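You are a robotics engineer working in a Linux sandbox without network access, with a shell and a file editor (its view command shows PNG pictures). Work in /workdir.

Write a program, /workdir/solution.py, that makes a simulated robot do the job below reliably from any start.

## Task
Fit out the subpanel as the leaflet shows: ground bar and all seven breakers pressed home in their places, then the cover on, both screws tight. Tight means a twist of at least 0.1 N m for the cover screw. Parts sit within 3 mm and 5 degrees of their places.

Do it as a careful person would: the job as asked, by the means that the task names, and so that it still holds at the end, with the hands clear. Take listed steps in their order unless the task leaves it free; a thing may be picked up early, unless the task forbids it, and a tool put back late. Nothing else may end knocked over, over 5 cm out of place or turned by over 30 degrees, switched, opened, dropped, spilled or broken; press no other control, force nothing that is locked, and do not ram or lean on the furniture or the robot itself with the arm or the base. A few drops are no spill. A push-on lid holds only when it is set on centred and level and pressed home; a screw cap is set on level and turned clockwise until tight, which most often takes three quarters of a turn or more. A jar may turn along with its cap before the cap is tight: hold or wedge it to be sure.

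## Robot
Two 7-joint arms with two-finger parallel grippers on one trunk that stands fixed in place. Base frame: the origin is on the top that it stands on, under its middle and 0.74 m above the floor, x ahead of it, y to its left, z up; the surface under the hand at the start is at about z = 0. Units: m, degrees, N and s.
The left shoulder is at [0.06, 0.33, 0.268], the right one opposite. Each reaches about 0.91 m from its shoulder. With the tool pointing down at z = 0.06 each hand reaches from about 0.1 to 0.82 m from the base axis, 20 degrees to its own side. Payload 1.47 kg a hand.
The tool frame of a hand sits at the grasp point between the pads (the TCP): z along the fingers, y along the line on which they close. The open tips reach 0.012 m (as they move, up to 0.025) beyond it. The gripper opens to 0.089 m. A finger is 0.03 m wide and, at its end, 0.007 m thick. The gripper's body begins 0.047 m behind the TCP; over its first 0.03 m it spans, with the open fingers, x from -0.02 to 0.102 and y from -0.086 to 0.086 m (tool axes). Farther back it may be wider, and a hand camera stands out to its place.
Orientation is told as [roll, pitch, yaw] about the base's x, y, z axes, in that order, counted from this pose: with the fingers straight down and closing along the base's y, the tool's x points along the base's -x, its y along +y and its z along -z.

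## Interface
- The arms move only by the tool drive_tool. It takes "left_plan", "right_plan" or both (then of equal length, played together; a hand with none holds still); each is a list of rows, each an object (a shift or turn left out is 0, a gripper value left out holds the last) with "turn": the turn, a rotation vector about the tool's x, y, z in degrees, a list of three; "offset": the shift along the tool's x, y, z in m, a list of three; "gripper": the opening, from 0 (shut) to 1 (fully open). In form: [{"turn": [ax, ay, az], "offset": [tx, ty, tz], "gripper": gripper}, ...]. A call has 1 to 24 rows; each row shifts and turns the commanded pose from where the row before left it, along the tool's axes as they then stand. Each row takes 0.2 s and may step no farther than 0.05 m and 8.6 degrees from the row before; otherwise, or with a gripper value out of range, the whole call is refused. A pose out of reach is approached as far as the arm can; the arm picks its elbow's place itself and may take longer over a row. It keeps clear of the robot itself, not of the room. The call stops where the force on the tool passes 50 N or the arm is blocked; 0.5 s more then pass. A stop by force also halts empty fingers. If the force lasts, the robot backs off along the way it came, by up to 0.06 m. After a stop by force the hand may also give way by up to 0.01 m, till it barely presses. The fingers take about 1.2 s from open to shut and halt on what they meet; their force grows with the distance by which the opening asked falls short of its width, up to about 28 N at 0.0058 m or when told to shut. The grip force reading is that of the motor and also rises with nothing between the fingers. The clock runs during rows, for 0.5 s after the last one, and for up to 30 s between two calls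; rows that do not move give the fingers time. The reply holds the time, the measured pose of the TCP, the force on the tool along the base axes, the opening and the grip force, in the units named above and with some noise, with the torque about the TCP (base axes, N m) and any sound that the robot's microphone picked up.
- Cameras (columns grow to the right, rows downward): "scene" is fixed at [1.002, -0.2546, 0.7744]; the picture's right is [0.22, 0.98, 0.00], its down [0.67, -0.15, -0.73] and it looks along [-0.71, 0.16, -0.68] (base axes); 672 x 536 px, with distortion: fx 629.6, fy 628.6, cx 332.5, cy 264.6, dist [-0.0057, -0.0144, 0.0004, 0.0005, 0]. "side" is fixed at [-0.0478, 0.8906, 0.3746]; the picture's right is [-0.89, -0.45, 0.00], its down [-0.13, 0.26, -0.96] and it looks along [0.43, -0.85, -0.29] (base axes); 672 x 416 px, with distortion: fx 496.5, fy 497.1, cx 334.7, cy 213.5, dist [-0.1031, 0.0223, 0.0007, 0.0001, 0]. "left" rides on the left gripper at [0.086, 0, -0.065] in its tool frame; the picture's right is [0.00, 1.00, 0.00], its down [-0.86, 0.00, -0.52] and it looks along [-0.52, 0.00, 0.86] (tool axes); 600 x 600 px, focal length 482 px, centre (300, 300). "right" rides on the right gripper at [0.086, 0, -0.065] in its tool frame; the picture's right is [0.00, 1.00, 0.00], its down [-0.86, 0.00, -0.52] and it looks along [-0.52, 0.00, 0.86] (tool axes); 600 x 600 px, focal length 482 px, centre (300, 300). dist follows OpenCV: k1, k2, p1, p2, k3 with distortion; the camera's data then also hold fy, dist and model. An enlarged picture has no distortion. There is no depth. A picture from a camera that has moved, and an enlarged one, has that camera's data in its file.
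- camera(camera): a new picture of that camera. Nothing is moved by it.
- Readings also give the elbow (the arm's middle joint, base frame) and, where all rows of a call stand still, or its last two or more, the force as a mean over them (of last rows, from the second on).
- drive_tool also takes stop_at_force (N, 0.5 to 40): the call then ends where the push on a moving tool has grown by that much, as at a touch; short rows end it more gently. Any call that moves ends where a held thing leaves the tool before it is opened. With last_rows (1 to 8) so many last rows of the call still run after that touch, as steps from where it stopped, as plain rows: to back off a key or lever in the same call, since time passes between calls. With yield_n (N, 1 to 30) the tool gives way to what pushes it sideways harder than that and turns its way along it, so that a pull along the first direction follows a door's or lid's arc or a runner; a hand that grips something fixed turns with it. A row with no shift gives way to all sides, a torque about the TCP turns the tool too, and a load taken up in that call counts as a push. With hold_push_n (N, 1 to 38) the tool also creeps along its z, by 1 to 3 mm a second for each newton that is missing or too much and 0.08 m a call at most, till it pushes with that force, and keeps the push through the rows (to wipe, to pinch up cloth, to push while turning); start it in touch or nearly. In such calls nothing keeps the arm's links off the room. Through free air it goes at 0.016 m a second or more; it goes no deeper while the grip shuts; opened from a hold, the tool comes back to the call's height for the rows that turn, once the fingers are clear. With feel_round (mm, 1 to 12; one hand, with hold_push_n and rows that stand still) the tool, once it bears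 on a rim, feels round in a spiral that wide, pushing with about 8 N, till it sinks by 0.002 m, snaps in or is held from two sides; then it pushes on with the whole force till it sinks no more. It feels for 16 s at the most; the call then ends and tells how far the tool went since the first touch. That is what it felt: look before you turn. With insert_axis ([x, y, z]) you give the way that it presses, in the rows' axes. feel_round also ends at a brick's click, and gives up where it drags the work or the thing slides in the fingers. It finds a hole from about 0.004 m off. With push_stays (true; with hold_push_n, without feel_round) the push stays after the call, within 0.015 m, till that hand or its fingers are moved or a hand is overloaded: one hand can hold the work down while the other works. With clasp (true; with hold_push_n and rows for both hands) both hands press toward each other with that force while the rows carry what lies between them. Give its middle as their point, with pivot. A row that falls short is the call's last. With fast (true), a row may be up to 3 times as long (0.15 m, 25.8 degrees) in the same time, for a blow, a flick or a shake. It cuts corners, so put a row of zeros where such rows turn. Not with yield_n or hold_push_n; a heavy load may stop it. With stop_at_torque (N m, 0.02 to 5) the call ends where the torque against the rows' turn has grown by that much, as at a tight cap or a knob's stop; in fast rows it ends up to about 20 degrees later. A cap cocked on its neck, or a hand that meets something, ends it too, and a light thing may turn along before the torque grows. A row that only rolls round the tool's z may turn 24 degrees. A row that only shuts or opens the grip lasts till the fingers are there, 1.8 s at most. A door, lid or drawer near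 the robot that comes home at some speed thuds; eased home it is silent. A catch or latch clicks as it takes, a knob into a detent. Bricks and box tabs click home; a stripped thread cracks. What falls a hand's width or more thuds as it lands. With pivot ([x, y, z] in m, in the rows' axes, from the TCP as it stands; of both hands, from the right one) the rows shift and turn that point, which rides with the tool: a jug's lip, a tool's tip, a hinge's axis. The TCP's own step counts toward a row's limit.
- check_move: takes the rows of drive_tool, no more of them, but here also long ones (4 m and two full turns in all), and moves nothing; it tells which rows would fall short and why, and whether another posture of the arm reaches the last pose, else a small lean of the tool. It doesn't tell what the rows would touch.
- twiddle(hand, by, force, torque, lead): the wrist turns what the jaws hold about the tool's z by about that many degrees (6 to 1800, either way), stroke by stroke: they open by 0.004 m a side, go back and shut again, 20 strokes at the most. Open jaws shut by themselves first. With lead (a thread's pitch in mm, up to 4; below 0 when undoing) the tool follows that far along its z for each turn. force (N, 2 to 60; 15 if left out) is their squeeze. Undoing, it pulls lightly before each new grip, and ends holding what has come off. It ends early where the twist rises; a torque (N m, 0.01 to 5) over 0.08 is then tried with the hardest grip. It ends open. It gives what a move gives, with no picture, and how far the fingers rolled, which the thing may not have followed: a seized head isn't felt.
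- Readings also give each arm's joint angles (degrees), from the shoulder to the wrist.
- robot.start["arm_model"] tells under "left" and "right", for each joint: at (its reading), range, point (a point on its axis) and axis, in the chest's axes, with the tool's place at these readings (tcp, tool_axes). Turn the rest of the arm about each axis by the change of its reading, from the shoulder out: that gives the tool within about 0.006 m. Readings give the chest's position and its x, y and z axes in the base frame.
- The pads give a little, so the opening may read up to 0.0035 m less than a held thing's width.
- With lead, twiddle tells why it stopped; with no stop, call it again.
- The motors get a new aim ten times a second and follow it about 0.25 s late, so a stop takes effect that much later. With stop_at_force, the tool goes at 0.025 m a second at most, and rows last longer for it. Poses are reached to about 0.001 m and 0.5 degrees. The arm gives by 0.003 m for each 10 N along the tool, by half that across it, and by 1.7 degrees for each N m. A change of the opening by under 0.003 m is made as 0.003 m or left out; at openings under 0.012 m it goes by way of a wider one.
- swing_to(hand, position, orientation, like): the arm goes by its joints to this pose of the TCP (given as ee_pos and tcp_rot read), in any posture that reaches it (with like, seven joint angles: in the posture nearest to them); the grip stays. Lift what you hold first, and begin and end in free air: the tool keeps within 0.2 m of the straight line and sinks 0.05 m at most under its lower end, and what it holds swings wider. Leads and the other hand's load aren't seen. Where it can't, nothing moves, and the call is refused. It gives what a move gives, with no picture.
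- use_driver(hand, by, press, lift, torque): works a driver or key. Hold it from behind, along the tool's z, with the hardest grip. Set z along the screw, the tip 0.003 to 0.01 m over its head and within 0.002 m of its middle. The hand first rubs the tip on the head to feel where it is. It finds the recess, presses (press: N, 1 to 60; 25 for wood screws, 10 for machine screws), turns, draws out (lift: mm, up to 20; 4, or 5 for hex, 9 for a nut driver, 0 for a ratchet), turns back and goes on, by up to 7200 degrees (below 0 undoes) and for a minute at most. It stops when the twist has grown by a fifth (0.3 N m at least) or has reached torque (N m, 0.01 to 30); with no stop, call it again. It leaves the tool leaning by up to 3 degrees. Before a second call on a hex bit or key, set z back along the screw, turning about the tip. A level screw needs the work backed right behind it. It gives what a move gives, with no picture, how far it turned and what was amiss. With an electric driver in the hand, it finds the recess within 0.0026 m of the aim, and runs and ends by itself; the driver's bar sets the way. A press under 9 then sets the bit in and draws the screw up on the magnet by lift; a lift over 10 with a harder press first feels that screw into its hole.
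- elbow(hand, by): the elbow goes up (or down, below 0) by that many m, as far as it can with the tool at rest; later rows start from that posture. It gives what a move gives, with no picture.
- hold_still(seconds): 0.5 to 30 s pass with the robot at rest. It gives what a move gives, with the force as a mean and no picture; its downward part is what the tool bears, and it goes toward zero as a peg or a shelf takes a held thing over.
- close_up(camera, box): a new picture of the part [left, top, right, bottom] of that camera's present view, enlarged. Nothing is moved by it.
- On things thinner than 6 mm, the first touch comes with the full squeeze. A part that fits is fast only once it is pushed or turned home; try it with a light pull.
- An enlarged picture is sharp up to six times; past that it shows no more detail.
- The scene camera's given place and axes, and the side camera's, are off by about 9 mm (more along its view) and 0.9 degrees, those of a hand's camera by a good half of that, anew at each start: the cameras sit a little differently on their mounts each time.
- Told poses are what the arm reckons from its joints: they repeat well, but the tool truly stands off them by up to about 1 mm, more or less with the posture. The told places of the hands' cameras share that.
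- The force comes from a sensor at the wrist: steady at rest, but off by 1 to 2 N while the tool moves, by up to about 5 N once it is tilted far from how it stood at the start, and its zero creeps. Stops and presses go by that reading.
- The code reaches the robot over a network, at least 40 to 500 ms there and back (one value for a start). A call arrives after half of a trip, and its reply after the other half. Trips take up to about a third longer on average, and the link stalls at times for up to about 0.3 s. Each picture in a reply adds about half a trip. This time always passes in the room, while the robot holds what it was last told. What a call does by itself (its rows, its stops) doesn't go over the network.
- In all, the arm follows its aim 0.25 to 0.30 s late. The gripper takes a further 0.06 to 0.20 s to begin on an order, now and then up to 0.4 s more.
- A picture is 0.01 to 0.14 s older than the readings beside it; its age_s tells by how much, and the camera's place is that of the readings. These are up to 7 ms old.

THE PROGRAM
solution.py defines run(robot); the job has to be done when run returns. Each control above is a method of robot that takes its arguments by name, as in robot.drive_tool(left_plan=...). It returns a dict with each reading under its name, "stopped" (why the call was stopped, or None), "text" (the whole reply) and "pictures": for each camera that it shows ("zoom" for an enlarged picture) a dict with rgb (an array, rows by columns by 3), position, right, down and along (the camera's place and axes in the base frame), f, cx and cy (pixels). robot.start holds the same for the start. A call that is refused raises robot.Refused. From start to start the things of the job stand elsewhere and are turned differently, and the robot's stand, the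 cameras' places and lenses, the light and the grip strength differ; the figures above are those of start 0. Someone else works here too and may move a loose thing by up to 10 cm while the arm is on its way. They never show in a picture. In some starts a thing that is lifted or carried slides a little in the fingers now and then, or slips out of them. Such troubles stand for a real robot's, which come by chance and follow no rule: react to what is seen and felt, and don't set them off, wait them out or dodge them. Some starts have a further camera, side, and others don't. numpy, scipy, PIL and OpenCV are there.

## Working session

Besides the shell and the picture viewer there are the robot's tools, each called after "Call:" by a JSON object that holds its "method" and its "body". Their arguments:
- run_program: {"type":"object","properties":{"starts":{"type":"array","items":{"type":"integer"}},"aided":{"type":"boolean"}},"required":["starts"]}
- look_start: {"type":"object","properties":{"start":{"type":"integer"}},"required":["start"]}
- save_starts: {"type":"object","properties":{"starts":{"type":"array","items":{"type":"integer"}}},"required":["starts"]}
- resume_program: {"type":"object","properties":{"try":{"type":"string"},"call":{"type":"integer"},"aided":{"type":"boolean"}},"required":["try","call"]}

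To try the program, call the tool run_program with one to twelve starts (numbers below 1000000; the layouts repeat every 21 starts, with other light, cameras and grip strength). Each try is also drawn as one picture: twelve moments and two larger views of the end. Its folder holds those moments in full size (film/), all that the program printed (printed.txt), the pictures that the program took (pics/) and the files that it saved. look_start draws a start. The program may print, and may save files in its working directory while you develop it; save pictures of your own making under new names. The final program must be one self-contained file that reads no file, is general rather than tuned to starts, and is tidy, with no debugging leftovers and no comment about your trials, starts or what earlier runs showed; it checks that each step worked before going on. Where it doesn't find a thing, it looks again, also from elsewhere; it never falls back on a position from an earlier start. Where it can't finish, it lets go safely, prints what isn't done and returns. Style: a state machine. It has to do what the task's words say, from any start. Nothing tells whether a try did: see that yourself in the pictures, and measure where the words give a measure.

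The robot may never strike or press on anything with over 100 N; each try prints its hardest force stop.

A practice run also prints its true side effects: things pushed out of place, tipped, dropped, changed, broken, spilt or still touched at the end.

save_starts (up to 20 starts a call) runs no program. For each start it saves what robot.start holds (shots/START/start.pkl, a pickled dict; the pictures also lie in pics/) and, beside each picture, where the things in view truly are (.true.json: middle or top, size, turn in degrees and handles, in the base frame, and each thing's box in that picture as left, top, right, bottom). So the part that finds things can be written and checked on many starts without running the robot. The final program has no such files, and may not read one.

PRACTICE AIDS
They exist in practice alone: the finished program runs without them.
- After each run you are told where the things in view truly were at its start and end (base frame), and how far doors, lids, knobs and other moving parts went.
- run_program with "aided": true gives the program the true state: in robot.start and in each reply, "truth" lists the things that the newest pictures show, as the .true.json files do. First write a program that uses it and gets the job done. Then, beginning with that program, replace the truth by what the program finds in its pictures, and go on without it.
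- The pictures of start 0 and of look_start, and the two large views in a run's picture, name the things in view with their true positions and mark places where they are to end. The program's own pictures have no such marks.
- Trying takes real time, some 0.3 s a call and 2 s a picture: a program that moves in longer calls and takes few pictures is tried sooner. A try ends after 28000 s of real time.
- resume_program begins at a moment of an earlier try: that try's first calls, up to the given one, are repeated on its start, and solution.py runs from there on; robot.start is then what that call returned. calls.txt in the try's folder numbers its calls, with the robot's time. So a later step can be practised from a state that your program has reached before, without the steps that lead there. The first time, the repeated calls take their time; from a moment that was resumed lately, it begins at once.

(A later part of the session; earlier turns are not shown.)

Call:
{"method": "run_program", "body": {"starts": [1,4,20,24,25,31,35,40,27], "aided": true}}

```text
start 1: the program ran to its end; ended at 1202 s after 655 calls; force stops 0; side effects: pb driver is still touched; picture: runs/026_start1/film.png
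truly, at the start (base frame, m): steel cover middle [0.327, -0.083, 0.011], turned -168.0 degrees; red double breaker middle [0.472, 0.193, 0.027], turned 97.0 degrees; yellow breaker middle [0.126, 0.643, 0.013], turned -57.0 degrees; yellow breaker middle [0.401, 0.602, 0.013], turned 124.0 degrees; blue breaker middle [0.373, 0.462, 0.013], turned -82.0 degrees; green breaker middle [0.47, 0.35, 0.013], turned -154.0 degrees; yellow breaker middle [0.602, 0.555, 0.013], turned 141.0 degrees; blue breaker middle [0.277, 0.533, 0.013], turned -73.0 degrees; ground bar middle [0.473, 0.524, 0.008], turned -78.0 degrees; cover screw middle [0.288, 0.419, 0.004], turned -39.0 degrees; cover screw middle [0.304, 0.057, 0.004], turned 167.0 degrees; subpanel screwdriver middle [0.206, 0.143, 0.015], turned -60.0 degrees; subpanel leaflet middle [0.624, 0.24, 0.133], turned -90.0 degrees; red handwheel middle [0.38, -0.237, 0.01], turned -90.0 degrees; blue handwheel middle [0.45, -0.237, 0.01], turned -90.0 degrees; blue handwheel middle [0.31, -0.237, 0.01], turned -90.0 degrees
truly, at the end (base frame, m): steel cover middle [0.345, 0.241, 0.069], turned -90.0 degrees; red double breaker middle [0.345, 0.324, 0.047], turned -90.0 degrees; yellow breaker middle [0.345, 0.17, 0.047], turned -90.0 degrees; yellow breaker middle [0.345, 0.254, 0.047], turned -90.0 degrees; blue breaker middle [0.345, 0.226, 0.047], turned -90.0 degrees; green breaker middle [0.345, 0.198, 0.047], turned -90.0 degrees; yellow breaker middle [0.345, 0.282, 0.047], turned -90.0 degrees; blue breaker middle [0.345, 0.142, 0.047], turned -90.0 degrees; ground bar middle [0.283, 0.24, 0.038], turned -90.0 degrees; cover screw middle [0.276, 0.365, 0.058], turned -5.0 degrees; cover screw middle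 [0.404, -0.007, 0.012], turned -44.0 degrees; subpanel screwdriver middle [0.5, -0.058, 0.091], turned -143.0 degrees; blue handwheel middle [0.45, -0.237, 0.01], turned -90.0 degrees; red handwheel middle [0.38, -0.237, 0.01], turned -90.0 degrees; blue handwheel middle [0.31, -0.237, 0.01], turned -90.0 degrees; bonnet nut middle [0.45, -0.307, 0.008], turned -90.0 degrees
dev stop

start 4: the program ran to its end; ended at 1158 s after 691 calls; force stops 0; side effects: none; picture: runs/026_start4/film.png
truly, at the start (base frame, m): steel cover middle [0.319, 0.102, 0.011], turned -5.0 degrees; red double breaker middle [0.24, 0.816, 0.027], turned -3.0 degrees; yellow breaker middle [0.073, 0.653, 0.013], turned 24.0 degrees; yellow breaker middle [0.357, 0.824, 0.013], turned -28.0 degrees; blue breaker middle [0.109, 0.819, 0.013], turned -48.0 degrees; green breaker middle [0.479, 0.477, 0.013], turned 45.0 degrees; yellow breaker middle [0.231, 0.7, 0.013], turned 39.0 degrees; blue breaker middle [0.342, 0.657, 0.035], turned 100.0 degrees; ground bar middle [0.527, 0.742, 0.006], turned 61.0 degrees; cover screw middle [0.417, 0.723, 0.004], turned 139.0 degrees; cover screw middle [0.475, 0.602, 0.004], turned 1.0 degrees; blue handwheel middle [0.45, -0.037, 0.01], turned -90.0 degrees; red handwheel middle [0.38, -0.037, 0.01], turned -90.0 degrees; bonnet nut middle [0.45, -0.107, 0.008], turned -90.0 degrees; blue handwheel middle [0.31, -0.037, 0.01], turned -90.0 degrees; bonnet nut middle [0.38, -0.107, 0.008], turned -90.0 degrees
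truly, at the end (base frame, m): steel cover middle [0.346, 0.44, 0.069], turned -90.0 degrees; red double breaker middle [0.345, 0.524, 0.047], turned -90.0 degrees; yellow breaker middle [0.345, 0.454, 0.047], turned -90.0 degrees; yellow breaker middle [0.345, 0.482, 0.047], turned -90.0 degrees; blue breaker middle [0.345, 0.342, 0.047], turned -90.0 degrees; green breaker middle [0.345, 0.398, 0.047], turned -90.0 degrees; yellow breaker middle [0.345, 0.37, 0.047], turned -90.0 degrees; blue breaker middle [0.345, 0.426, 0.047], turned -90.0 degrees; ground bar middle [0.283, 0.44, 0.038], turned -90.0 degrees; cover screw middle [0.417, 0.723, 0.004], turned 139.0 degrees; cover screw middle [0.277, 0.565, 0.058], turned -132.0 degrees; subpanel screwdriver middle [0.172, 0.348, 0.015], turned -99.0 degrees; screw block middle [0.208, 0.568, 0.007], turned -90.0 degrees; water manifold middle [0.331, -0.44, 0.039], turned -90.0 degrees; red handwheel middle [0.24, -0.037, 0.01], turned -90.0 degrees; subpanel leaflet middle [0.624, 0.44, 0.133], turned -90.0 degrees
dev stop

start 20: the program ran to its end; ended at 1094 s after 616 calls; force stops 0; side effects: none; picture: runs/026_start20/film.png
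truly, at the start (base frame, m): steel cover middle [0.305, -0.048, 0.011], turned 177.0 degrees; red double breaker middle [0.282, 0.65, 0.027], turned -79.0 degrees; yellow breaker middle [0.309, 0.552, 0.013], turned 1.0 degrees; yellow breaker middle [0.473, 0.417, 0.013], turned -107.0 degrees; blue breaker middle [0.322, 0.422, 0.013], turned 7.0 degrees; green breaker middle [0.402, 0.529, 0.013], turned -81.0 degrees; yellow breaker middle [0.372, 0.647, 0.013], turned -102.0 degrees; blue breaker middle [0.108, 0.544, 0.013], turned -47.0 degrees; ground bar middle [0.542, 0.648, 0.006], turned -29.0 degrees; cover screw middle [0.212, 0.538, 0.004], turned 83.0 degrees; cover screw middle [0.241, 0.489, 0.004], turned 159.0 degrees; subpanel leaflet middle [0.624, 0.24, 0.133], turned -90.0 degrees; rubber mallet middle [0.81, -0.22, 0.169], turned 90.0 degrees; blue handwheel middle [0.45, -0.237, 0.01], turned -90.0 degrees; red handwheel middle [0.38, -0.237, 0.01], turned -90.0 degrees
truly, at the end (base frame, m): steel cover middle [0.345, 0.24, 0.069], turned -90.0 degrees; red double breaker middle [0.345, 0.324, 0.047], turned -90.0 degrees; yellow breaker middle [0.345, 0.17, 0.047], turned -90.0 degrees; yellow breaker middle [0.345, 0.254, 0.047], turned -90.0 degrees; blue breaker middle [0.345, 0.226, 0.047], turned -90.0 degrees; green breaker middle [0.345, 0.198, 0.047], turned -90.0 degrees; yellow breaker middle [0.345, 0.282, 0.047], turned -90.0 degrees; blue breaker middle [0.345, 0.142, 0.047], turned -90.0 degrees; ground bar middle [0.283, 0.24, 0.038], turned 90.0 degrees; cover screw middle [0.277, 0.365, 0.058], turned -79.0 degrees; cover screw middle [0.241, 0.489, 0.004], turned 159.0 degrees; blue handwheel middle [0.31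, -0.237, 0.01], turned -90.0 degrees; red handwheel middle [0.24, -0.237, 0.01], turned -90.0 degrees; red handwheel middle [0.38, -0.237, 0.01], turned -90.0 degrees; bonnet nut middle [0.31, -0.307, 0.008], turned -90.0 degrees; bonnet nut middle [0.24, -0.307, 0.008], turned -90.0 degrees
dev stop

start 24: the program ran to its end; ended at 423 s after 235 calls; force stops 0; side effects: pb bar was dropped, not set down; pb b was dropped, not set down; pb e was dropped, not set down; pb range was dropped, not set down; picture: runs/026_start24/film.png
truly, at the start (base frame, m): steel cover middle [0.304, -0.36, 0.011], turned 173.0 degrees; red double breaker middle [0.467, 0.086, 0.027], turned 51.0 degrees; yellow breaker middle [0.238, 0.171, 0.013], turned 6.0 degrees; yellow breaker middle [0.465, 0.163, 0.013], turned -168.0 degrees; blue breaker middle [0.116, 0.006, 0.013], turned 98.0 degrees; green breaker middle [0.483, -0.019, 0.013], turned -90.0 degrees; yellow breaker middle [0.225, 0.302, 0.013], turned -178.0 degrees; blue breaker middle [0.333, 0.343, 0.013], turned -38.0 degrees; ground bar middle [0.503, 0.28, 0.006], turned 115.0 degrees; cover screw middle [0.021, 0.077, 0.004], turned 174.0 degrees; cover screw middle [0.39, 0.209, 0.004], turned 33.0 degrees; subpanel leaflet middle [0.624, -0.06, 0.133], turned -90.0 degrees; subpanel screwdriver middle [0.215, -0.102, 0.015], turned -96.0 degrees; screw block middle [0.208, 0.068, 0.007], turned -90.0 degrees
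truly, at the end (base frame, m): steel cover middle [0.304, -0.36, 0.011], turned 173.0 degrees; red double breaker middle [0.087, -0.06, 0.035], turned 95.0 degrees; yellow breaker middle [0.221, 0.181, 0.013], turned 14.0 degrees; yellow breaker middle [0.239, -0.319, 0.015], turned -72.0 degrees; blue breaker middle [0.118, 0.017, 0.013], turned -22.0 degrees; green breaker middle [0.483, -0.019, 0.013], turned -90.0 degrees; yellow breaker middle [0.354, -0.324, 0.033], turned 21.0 degrees; blue breaker middle [0.333, 0.343, 0.013], turned -38.0 degrees; ground bar middle [0.384, -0.051, 0.043], turned 23.0 degrees; cover screw middle [0.021, 0.077, 0.004], turned 174.0 degrees; cover screw middle [0.39, 0.209, 0.004], turned 33.0 degrees; red handwheel middle [0.38, -0.537, 0.01], turned -90.0 degrees; blue handwheel middle [0.31, -0.537, 0.01], turned -90.0 degrees; blue handwheel middle [0.45, -0.537, 0.01], turned -90.0 degrees; red handwheel middle [0.24, -0.537, 0.01], turned -90.0 degrees; subpanel screwdriver middle [0.215, -0.102, 0.015], turned -96.0 degrees
dev stop

start 25: the program ran to its end; ended at 286 s after 153 calls; force stops 0; side effects: none; picture: runs/026_start25/film.png
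truly, at the start (base frame, m): steel cover middle [0.319, 0.102, 0.011], turned -5.0 degrees; red double breaker middle [0.24, 0.816, 0.027], turned -3.0 degrees; yellow breaker middle [0.073, 0.653, 0.013], turned 24.0 degrees; yellow breaker middle [0.357, 0.824, 0.013], turned -28.0 degrees; blue breaker middle [0.109, 0.82, 0.013], turned -48.0 degrees; green breaker middle [0.479, 0.477, 0.013], turned 45.0 degrees; yellow breaker middle [0.231, 0.7, 0.013], turned 39.0 degrees; blue breaker middle [0.342, 0.657, 0.035], turned 100.0 degrees; ground bar middle [0.527, 0.742, 0.006], turned 61.0 degrees; cover screw middle [0.417, 0.723, 0.004], turned 139.0 degrees; cover screw middle [0.474, 0.602, 0.004], turned 1.0 degrees; red handwheel middle [0.38, -0.037, 0.01], turned -90.0 degrees; blue handwheel middle [0.45, -0.037, 0.01], turned -90.0 degrees; blue handwheel middle [0.31, -0.037, 0.01], turned -90.0 degrees; bonnet nut middle [0.38, -0.107, 0.008], turned -90.0 degrees; bonnet nut middle [0.45, -0.107, 0.008], turned -90.0 degrees
truly, at the end (base frame, m): steel cover middle [0.319, 0.102, 0.011], turned -5.0 degrees; red double breaker middle [0.349, 0.351, 0.051], turned 117.0 degrees; yellow breaker middle [0.073, 0.653, 0.013], turned 24.0 degrees; yellow breaker middle [0.337, 0.42, 0.045], turned -69.0 degrees; blue breaker middle [0.109, 0.82, 0.013], turned -48.0 degrees; green breaker middle [0.479, 0.477, 0.013], turned 45.0 degrees; yellow breaker middle [0.185, 0.039, 0.015], turned 74.0 degrees; blue breaker middle [0.342, 0.657, 0.035], turned 100.0 degrees; ground bar middle [0.232, 0.303, 0.006], turned -82.0 degrees; cover screw middle [0.417, 0.723, 0.004], turned 139.0 degrees; cover screw middle [0.474, 0.602, 0.004], turned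 1.0 degrees; subpanel screwdriver middle [0.171, 0.348, 0.015], turned -99.0 degrees; screw block middle [0.208, 0.568, 0.007], turned -90.0 degrees; subpanel leaflet middle [0.624, 0.44, 0.133], turned -90.0 degrees; water manifold middle [0.331, -0.44, 0.039], turned -90.0 degrees; gauge block middle [0.315, -0.79, 0.008], turned -90.0 degrees
dev stop

start 31: the program ran to its end; ended at 255 s after 143 calls; force stops 0; side effects: none; picture: runs/026_start31/film.png
truly, at the start (base frame, m): steel cover middle [0.38, -0.3, 0.011], turned -172.0 degrees; red double breaker middle [0.588, 0.343, 0.027], turned 63.0 degrees; yellow breaker middle [0.13, 0.036, 0.013], turned -89.0 degrees; yellow breaker middle [0.213, 0.372, 0.013], turned -147.0 degrees; blue breaker middle [0.446, 0.347, 0.013], turned -97.0 degrees; green breaker middle [0.092, 0.193, 0.013], turned 71.0 degrees; yellow breaker middle [0.221, 0.26, 0.013], turned 22.0 degrees; blue breaker middle [0.357, 0.464, 0.013], turned 1.0 degrees; ground bar middle [0.315, 0.326, 0.006], turned 79.0 degrees; cover screw middle [0.136, 0.108, 0.004], turned -101.0 degrees; cover screw middle [0.368, 0.362, 0.004], turned 119.0 degrees; subpanel leaflet middle [0.615, 0.049, 0.133], turned -91.0 degrees; subpanel screwdriver middle [0.22, -0.046, 0.015], turned -88.0 degrees
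truly, at the end (base frame, m): steel cover middle [0.38, -0.3, 0.011], turned -172.0 degrees; red double breaker middle [0.588, 0.343, 0.027], turned 63.0 degrees; yellow breaker middle [0.13, 0.036, 0.013], turned -89.0 degrees; yellow breaker middle [0.213, 0.372, 0.013], turned -147.0 degrees; blue breaker middle [0.446, 0.347, 0.013], turned -97.0 degrees; green breaker middle [0.092, 0.193, 0.013], turned 71.0 degrees; yellow breaker middle [0.221, 0.26, 0.013], turned 22.0 degrees; blue breaker middle [0.357, 0.464, 0.013], turned 1.0 degrees; ground bar middle [0.315, 0.326, 0.006], turned 79.0 degrees; cover screw middle [0.136, 0.108, 0.004], turned -101.0 degrees; cover screw middle [0.368, 0.362, 0.004], turned 119.0 degrees; screw block middle [0.208, 0.168, 0.007], turned -90.0 degrees; subpanel screwdriver middle [0.22, -0.046, 0.015], turned -88.0 degrees; subpanel leaflet middle [0.615, 0.049, 0.133], turned -91.0 degrees
dev stop

start 35: the program ran to its end; ended at 81 s after 40 calls; force stops 0; side effects: none; picture: runs/026_start35/film.png
truly, at the start (base frame, m): steel cover middle [0.436, -0.387, 0.011], turned 0.0 degrees; red double breaker middle [0.469, 0.221, 0.027], turned 12.0 degrees; yellow breaker middle [0.1, -0.106, 0.013], turned -41.0 degrees; yellow breaker middle [0.033, 0.16, 0.013], turned -160.0 degrees; blue breaker middle [0.108, 0.052, 0.013], turned 128.0 degrees; green breaker middle [0.377, 0.319, 0.013], turned -77.0 degrees; yellow breaker middle [0.578, 0.242, 0.013], turned -87.0 degrees; blue breaker middle [0.342, 0.167, 0.013], turned 11.0 degrees; ground bar middle [0.205, 0.322, 0.006], turned -29.0 degrees; cover screw middle [0.279, 0.282, 0.004], turned -164.0 degrees; cover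 screw middle [0.233, 0.216, 0.004], turned -173.0 degrees; subpanel leaflet middle [0.592, -0.051, 0.133], turned -96.0 degrees; subpanel screwdriver middle [0.215, -0.148, 0.015], turned -84.0 degrees; screw block middle [0.208, 0.068, 0.007], turned -90.0 degrees
truly, at the end (base frame, m): steel cover middle [0.436, -0.387, 0.011], turned 0.0 degrees; red double breaker middle [0.469, 0.221, 0.027], turned 12.0 degrees; yellow breaker middle [0.1, -0.106, 0.013], turned -41.0 degrees; yellow breaker middle [0.033, 0.16, 0.013], turned -160.0 degrees; blue breaker middle [0.108, 0.052, 0.013], turned 128.0 degrees; green breaker middle [0.377, 0.319, 0.013], turned -77.0 degrees; yellow breaker middle [0.578, 0.242, 0.013], turned -87.0 degrees; blue breaker middle [0.342, 0.167, 0.013], turned 11.0 degrees; ground bar middle [0.205, 0.322, 0.006], turned -29.0 degrees; cover screw middle [0.279, 0.282, 0.004], turned -164.0 degrees; cover screw middle [0.233, 0.216, 0.004], turned -173.0 degrees; blue handwheel middle [0.31, -0.537, 0.01], turned -90.0 degrees; red handwheel middle [0.38, -0.537, 0.01], turned -90.0 degrees; bonnet nut middle [0.31, -0.607, 0.008], turned -90.0 degrees; red handwheel middle [0.24, -0.537, 0.01], turned -90.0 degrees; bonnet nut middle [0.38, -0.607, 0.008], turned -90.0 degrees
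dev stop

start 40: the program ran to its end; ended at 956 s after 495 calls; force stops 0; side effects: none; picture: runs/026_start40/film.png
truly, at the start (base frame, m): steel cover middle [0.299, -0.176, 0.011], turned -4.0 degrees; red double breaker middle [0.463, 0.225, 0.027], turned 93.0 degrees; yellow breaker middle [0.398, 0.58, 0.013], turned -171.0 degrees; yellow breaker middle [0.29, 0.383, 0.013], turned 139.0 degrees; blue breaker middle [0.407, 0.401, 0.013], turned 65.0 degrees; green breaker middle [0.126, 0.461, 0.013], turned 142.0 degrees; yellow breaker middle [0.276, 0.567, 0.013], turned 132.0 degrees; blue breaker middle [0.582, 0.502, 0.013], turned 132.0 degrees; ground bar middle [0.486, 0.532, 0.006], turned -98.0 degrees; cover screw middle [0.432, 0.318, 0.004], turned -1.0 degrees; cover screw middle [0.167, 0.55, 0.004], turned 48.0 degrees; subpanel leaflet middle [0.62, 0.129, 0.133], turned -90.0 degrees; subpanel screwdriver middle [0.178, 0.099, 0.015], turned -102.0 degrees
truly, at the end (base frame, m): steel cover middle [0.223, 0.205, 0.058], turned 12.0 degrees; red double breaker middle [0.345, 0.224, 0.047], turned -90.0 degrees; yellow breaker middle [0.345, 0.154, 0.047], turned -90.0 degrees; yellow breaker middle [0.345, 0.07, 0.047], turned -90.0 degrees; blue breaker middle [0.345, 0.042, 0.047], turned -90.0 degrees; green breaker middle [0.345, 0.098, 0.047], turned -90.0 degrees; yellow breaker middle [0.345, 0.182, 0.047], turned -90.0 degrees; blue breaker middle [0.345, 0.126, 0.047], turned -90.0 degrees; ground bar middle [0.283, 0.14, 0.038], turned 90.0 degrees; cover screw middle [0.432, 0.318, 0.004], turned -1.0 degrees; cover screw middle [0.167, 0.55, 0.004], turned 48.0 degrees; screw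 block middle [0.208, 0.268, 0.007], turned -90.0 degrees; subpanel screwdriver middle [0.166, 0.103, 0.015], turned -110.0 degrees; subpanel leaflet middle [0.62, 0.129, 0.133], turned -90.0 degrees
dev stop

start 27: the program ran to its end; ended at 1012 s after 659 calls; force stops 0; side effects: none; picture: runs/026_start27/film.png
truly, at the start (base frame, m): steel cover middle [0.279, 0.02, 0.011], turned -167.0 degrees; red double breaker middle [0.586, 0.647, 0.027], turned -150.0 degrees; yellow breaker middle [0.113, 0.536, 0.013], turned 59.0 degrees; yellow breaker middle [0.531, 0.732, 0.013], turned 12.0 degrees; blue breaker middle [0.414, 0.569, 0.013], turned 114.0 degrees; green breaker middle [0.356, 0.759, 0.013], turned 5.0 degrees; yellow breaker middle [0.244, 0.777, 0.013], turned 36.0 degrees; blue breaker middle [0.227, 0.639, 0.013], turned 11.0 degrees; ground bar middle [0.366, 0.658, 0.006], turned -9.0 degrees; cover screw middle [0.311, 0.523, 0.004], turned -9.0 degrees; cover screw middle [0.157, 0.623, 0.004], turned -152.0 degrees; red handwheel middle [0.38, -0.137, 0.01], turned -90.0 degrees; blue handwheel middle [0.45, -0.137, 0.01], turned -90.0 degrees; blue handwheel middle [0.31, -0.137, 0.01], turned -90.0 degrees; red handwheel middle [0.24, -0.137, 0.01], turned -90.0 degrees; bonnet nut middle [0.38, -0.207, 0.008], turned -90.0 degrees
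truly, at the end (base frame, m): steel cover middle [0.345, 0.34, 0.069], turned -90.0 degrees; red double breaker middle [0.345, 0.424, 0.047], turned -90.0 degrees; yellow breaker middle [0.345, 0.27, 0.047], turned -90.0 degrees; yellow breaker middle [0.345, 0.354, 0.047], turned -90.0 degrees; blue breaker middle [0.345, 0.326, 0.047], turned -90.0 degrees; green breaker middle [0.345, 0.298, 0.047], turned -90.0 degrees; yellow breaker middle [0.345, 0.382, 0.047], turned -90.0 degrees; blue breaker middle [0.345, 0.242, 0.047], turned -90.0 degrees; ground bar middle [0.283, 0.34, 0.038], turned 90.0 degrees; cover screw middle [0.373, 0.514, 0.004], turned 3.0 degrees; cover screw middle [0.481, 0.447, 0.004], turned 170.0 degrees; screw block middle [0.208, 0.468, 0.007], turned -90.0 degrees; subpanel leaflet middle [0.613, 0.341, 0.133], turned -89.0 degrees; subpanel screwdriver middle [0.201, 0.297, 0.015], turned -98.0 degrees; water manifold middle [0.331, -0.54, 0.039], turned -90.0 degrees; manifold leaflet middle [0.614, -0.54, 0.133], turned -90.0 degrees
dev stop
```

```bash
cd /workdir/dev; for r in 1 4 20 24 25 31 35 40 27; do echo == $r; grep ">>" ../runs/026_start$r/log.txt | grep -v " is in slot\| is on its" | cut -c1-130; done; tail -12 ../runs/026_start35/log.txt | cut -c1-200
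```

```text
== 1
>> Setback: the yellow breaker is not where it was seen.
>> The cover is on the box.
>> The screw is in the near corner.
>> Setback: the screw has shifted in the left hand.
>> Setback: the screw is not where it was seen.
>> Setback: the screw is not where it was seen.
>> Setback: there is no room to set the screw down.
>> Setback: there is no room to set the screw down.
== 4
>> Setback: the left arm was stopped on its way: stopped (left hand): the held thing left the tool; the commanded pose is now the 
>> Setback: the left hand was stopped: stopped in row 3 (left hand): the held thing left the tool; the commanded pose is now the m
>> Setback: the left hand was stopped: stopped in row 3 (left hand): the held thing left the tool; the commanded pose is now the m
>> The cover is on the box.
>> Setback: the screw is not where it was seen.
>> Setback: the screw is not where it was seen.
>> Setback: the screw is not where it was seen.
>> The screw is in the near corner.
>> Setback: the screw is not where it was seen.
>> Setback: the screw is not where it was seen.
>> Setback: the screw is not where it was seen.
>> Setback: the left arm finds no free way.
>> Setback: the screw is not where it was seen.
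== 20
>> Setback: the left arm was stopped on its way: stopped (left hand): the held thing left the tool; the commanded pose is now the 
>> Setback: the yellow breaker is not where it was seen.
>> Setback: the green breaker is not where it was seen.
>> Setback: the left arm was stopped on its way: stopped (left hand): the held thing left the tool; the commanded pose is now the 
>> The cover is on the box.
>> Setback: the screw is not where it was seen.
>> The screw is in the near corner.
>> Setback: the screw is not where it was seen.
>> Setback: the screw is not where it was seen.
>> Setback: the screw is not where it was seen.
>> Setback: the screw is not where it was seen.
>> Setback: the screw is not where it was seen.
== 24
>> Setback: the left hand was stopped: stopped in row 3 (left hand): the held thing left the tool; the commanded pose is now the m
>> drop {'kind': 'bar', 'place': array([ 0.3, -0.1,  0.2]), 'truth': array([ 0.4, -0.1,  0. ]), 'far': [88, 90, 92, 94, 98], 'near
>> drop {'kind': 'red', 'place': array([ 0.4, -0.2,  0.2]), 'truth': array([ 0.1, -0.1,  0. ]), 'far': [122, 125, 127, 129, 133], 
>> drop {'kind': 'yellow', 'place': array([ 0.4, -0.3,  0.2]), 'truth': array([ 0.2, -0.3,  0. ]), 'far': [160, 162, 164, 168, 170
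>> Setback: the right arm was stopped on its way: stopped (right hand): the held thing left the tool; the commanded pose is now th
>> Setback: the right arm was stopped on its way: stopped (right hand): the held thing left the tool; the commanded pose is now th
>> drop {'kind': 'yellow', 'place': array([ 0.4, -0.1,  0.2]), 'truth': array([ 0.4, -0.3,  0. ]), 'far': [213, 215, 219, 221, 225
== 25
>> drop {'kind': 'bar', 'place': array([0.3, 0.3, 0.2]), 'truth': array([0.2, 0.3, 0. ]), 'far': [49, 51, 53, 55, 57], 'near': [59
>> drop {'kind': 'red', 'place': array([0.4, 0.5, 0.2]), 'truth': array([0.3, 0.4, 0.1]), 'far': [78, 80, 82, 84, 86], 'near': [88
>> drop {'kind': 'yellow', 'place': array([0.3, 0.1, 0.2]), 'truth': array([0.2, 0. , 0. ]), 'far': [108, 110, 112, 114, 116], 'ne
>> drop {'kind': 'yellow', 'place': array([0.3, 0.4, 0.2]), 'truth': array([0.3, 0.4, 0. ]), 'far': [139, 141, 143, 145, 147], 'ne
== 31
>> Setback: the right camera could not be set by the panel.
>> Setback: the right camera could not be set by the panel.
>> Setback: the right camera could not be set by the panel.
>> Setback: the right camera could not be set by the panel.
>> Setback: the right camera could not be set by the panel.
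== 35
>> Setback: the panel is not in sight.
>> Setback: the panel is not in sight.
>> Setback: the panel is not in sight.
>> Setback: the panel is not in sight.
>> Setback: the panel is not in sight.
== 40
>> Setback: something is in the way of the left hand.
>> Setback: the ground bar is not where it was seen.
>> drop {'kind': 'cover', 'place': array([0.3, 0.2, 0.2]), 'truth': array([0.2, 0.2, 0.1]), 'far': [472, 474, 478, 480, 484], 'nea
== 27
>> Setback: the left hand has missed the ground bar and closed to 8 mm.
>> Setback: the ground bar is not where it was seen.
>> Setback: the left hand was stopped: stopped in row 1 (left hand): the force on the tool changed by as much as was asked; the co
>> Setback: the left arm finds no free way.
>> The cover is on the box.
>> drop {'kind': 'screw', 'place': array([0.3, 0.4, 0.2]), 'truth': array([0.5, 0.4, 0. ]), 'far': [613, 615, 617, 619, 621], 'nea
>> drop {'kind': 'screw', 'place': array([0.4, 0.4, 0.2]), 'truth': array([0.4, 0.5, 0. ]), 'far': [645, 647, 649, 651, 653], 'nea
find_panel call 8 t 15 cpu 5
>> Setback: the panel is not in sight.
recover call 16 t 32 cpu 10
find_panel call 16 t 32 cpu 10
>> Setback: the panel is not in sight.
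recover call 24 t 50 cpu 14
find_panel call 24 t 50 cpu 14
>> Setback: the panel is not in sight.
recover call 32 t 66 cpu 19
find_panel call 32 t 66 cpu 19
>> Setback: the panel is not in sight.
recover call 40 t 80 cpu 24
```

```bash
cd /workdir; wc -l dev/src/*.py; ls dev runs | head -120
```

```text
   147 dev/src/10_geometry.py
   249 dev/src/20_shapes.py
   117 dev/src/30_arm.py
   209 dev/src/40_shot.py
    32 dev/src/41_thing.py
   212 dev/src/42_search.py
    53 dev/src/45_world.py
   124 dev/src/48_grasps.py
   104 dev/src/50_hand.py
   174 dev/src/55_mover.py
   129 dev/src/56_worker.py
   143 dev/src/58_plans.py
    62 dev/src/59_survey.py
   498 dev/src/60_job.py
  2253 total
dev:
__pycache__
ba.py
base.py
build.sh
cr.py
d1.py
d2.py
d3.py
d4.py
d5.py
d6.py
data.py
dims.py
e1.py
ed.py
fake.py
g1.py
g2.py
g3.py
g4.py
h1.py
lg.sh
lib.py
mont.py
mv.py
sd.py
show.py
snap.py
src
state3.pkl
t_bar_cover.py
t_collect.py
t_finger.py
t_reach.py
t_screw_hand.py
t_track.py
tp.pkl
trace.py
tri.py
tv.py
v1.py
v10.py
v11.py
v2.py
v3.py
v4.py
v5.py
v6.py
v7.py
v8.py
v9.py

runs:
003_start0
004_start0
005_start0
006_start0
007_start14
008_start3
009_start3
010_start3
015_start0
015_start1
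015_start10
015_start11
015_start2
015_start3
015_start4
015_start5
015_start6
015_start7
015_start8
015_start9
016_start12
016_start13
016_start14
016_start15
016_start16
016_start17
016_start18
016_start19
016_start20
017_start0
018_start0
019_start0
019_start1
019_start6
020_start3
021_start0
021_start1
021_start6
022_start0
022_start1
022_start6
023_start0
023_start1
023_start6
024_start0
024_start1
024_start10
024_start14
024_start20
024_start4
025_start0
026_start1
026_start20
026_start24
026_start25
026_start27
026_start31
026_start35
026_start4
026_start40
```

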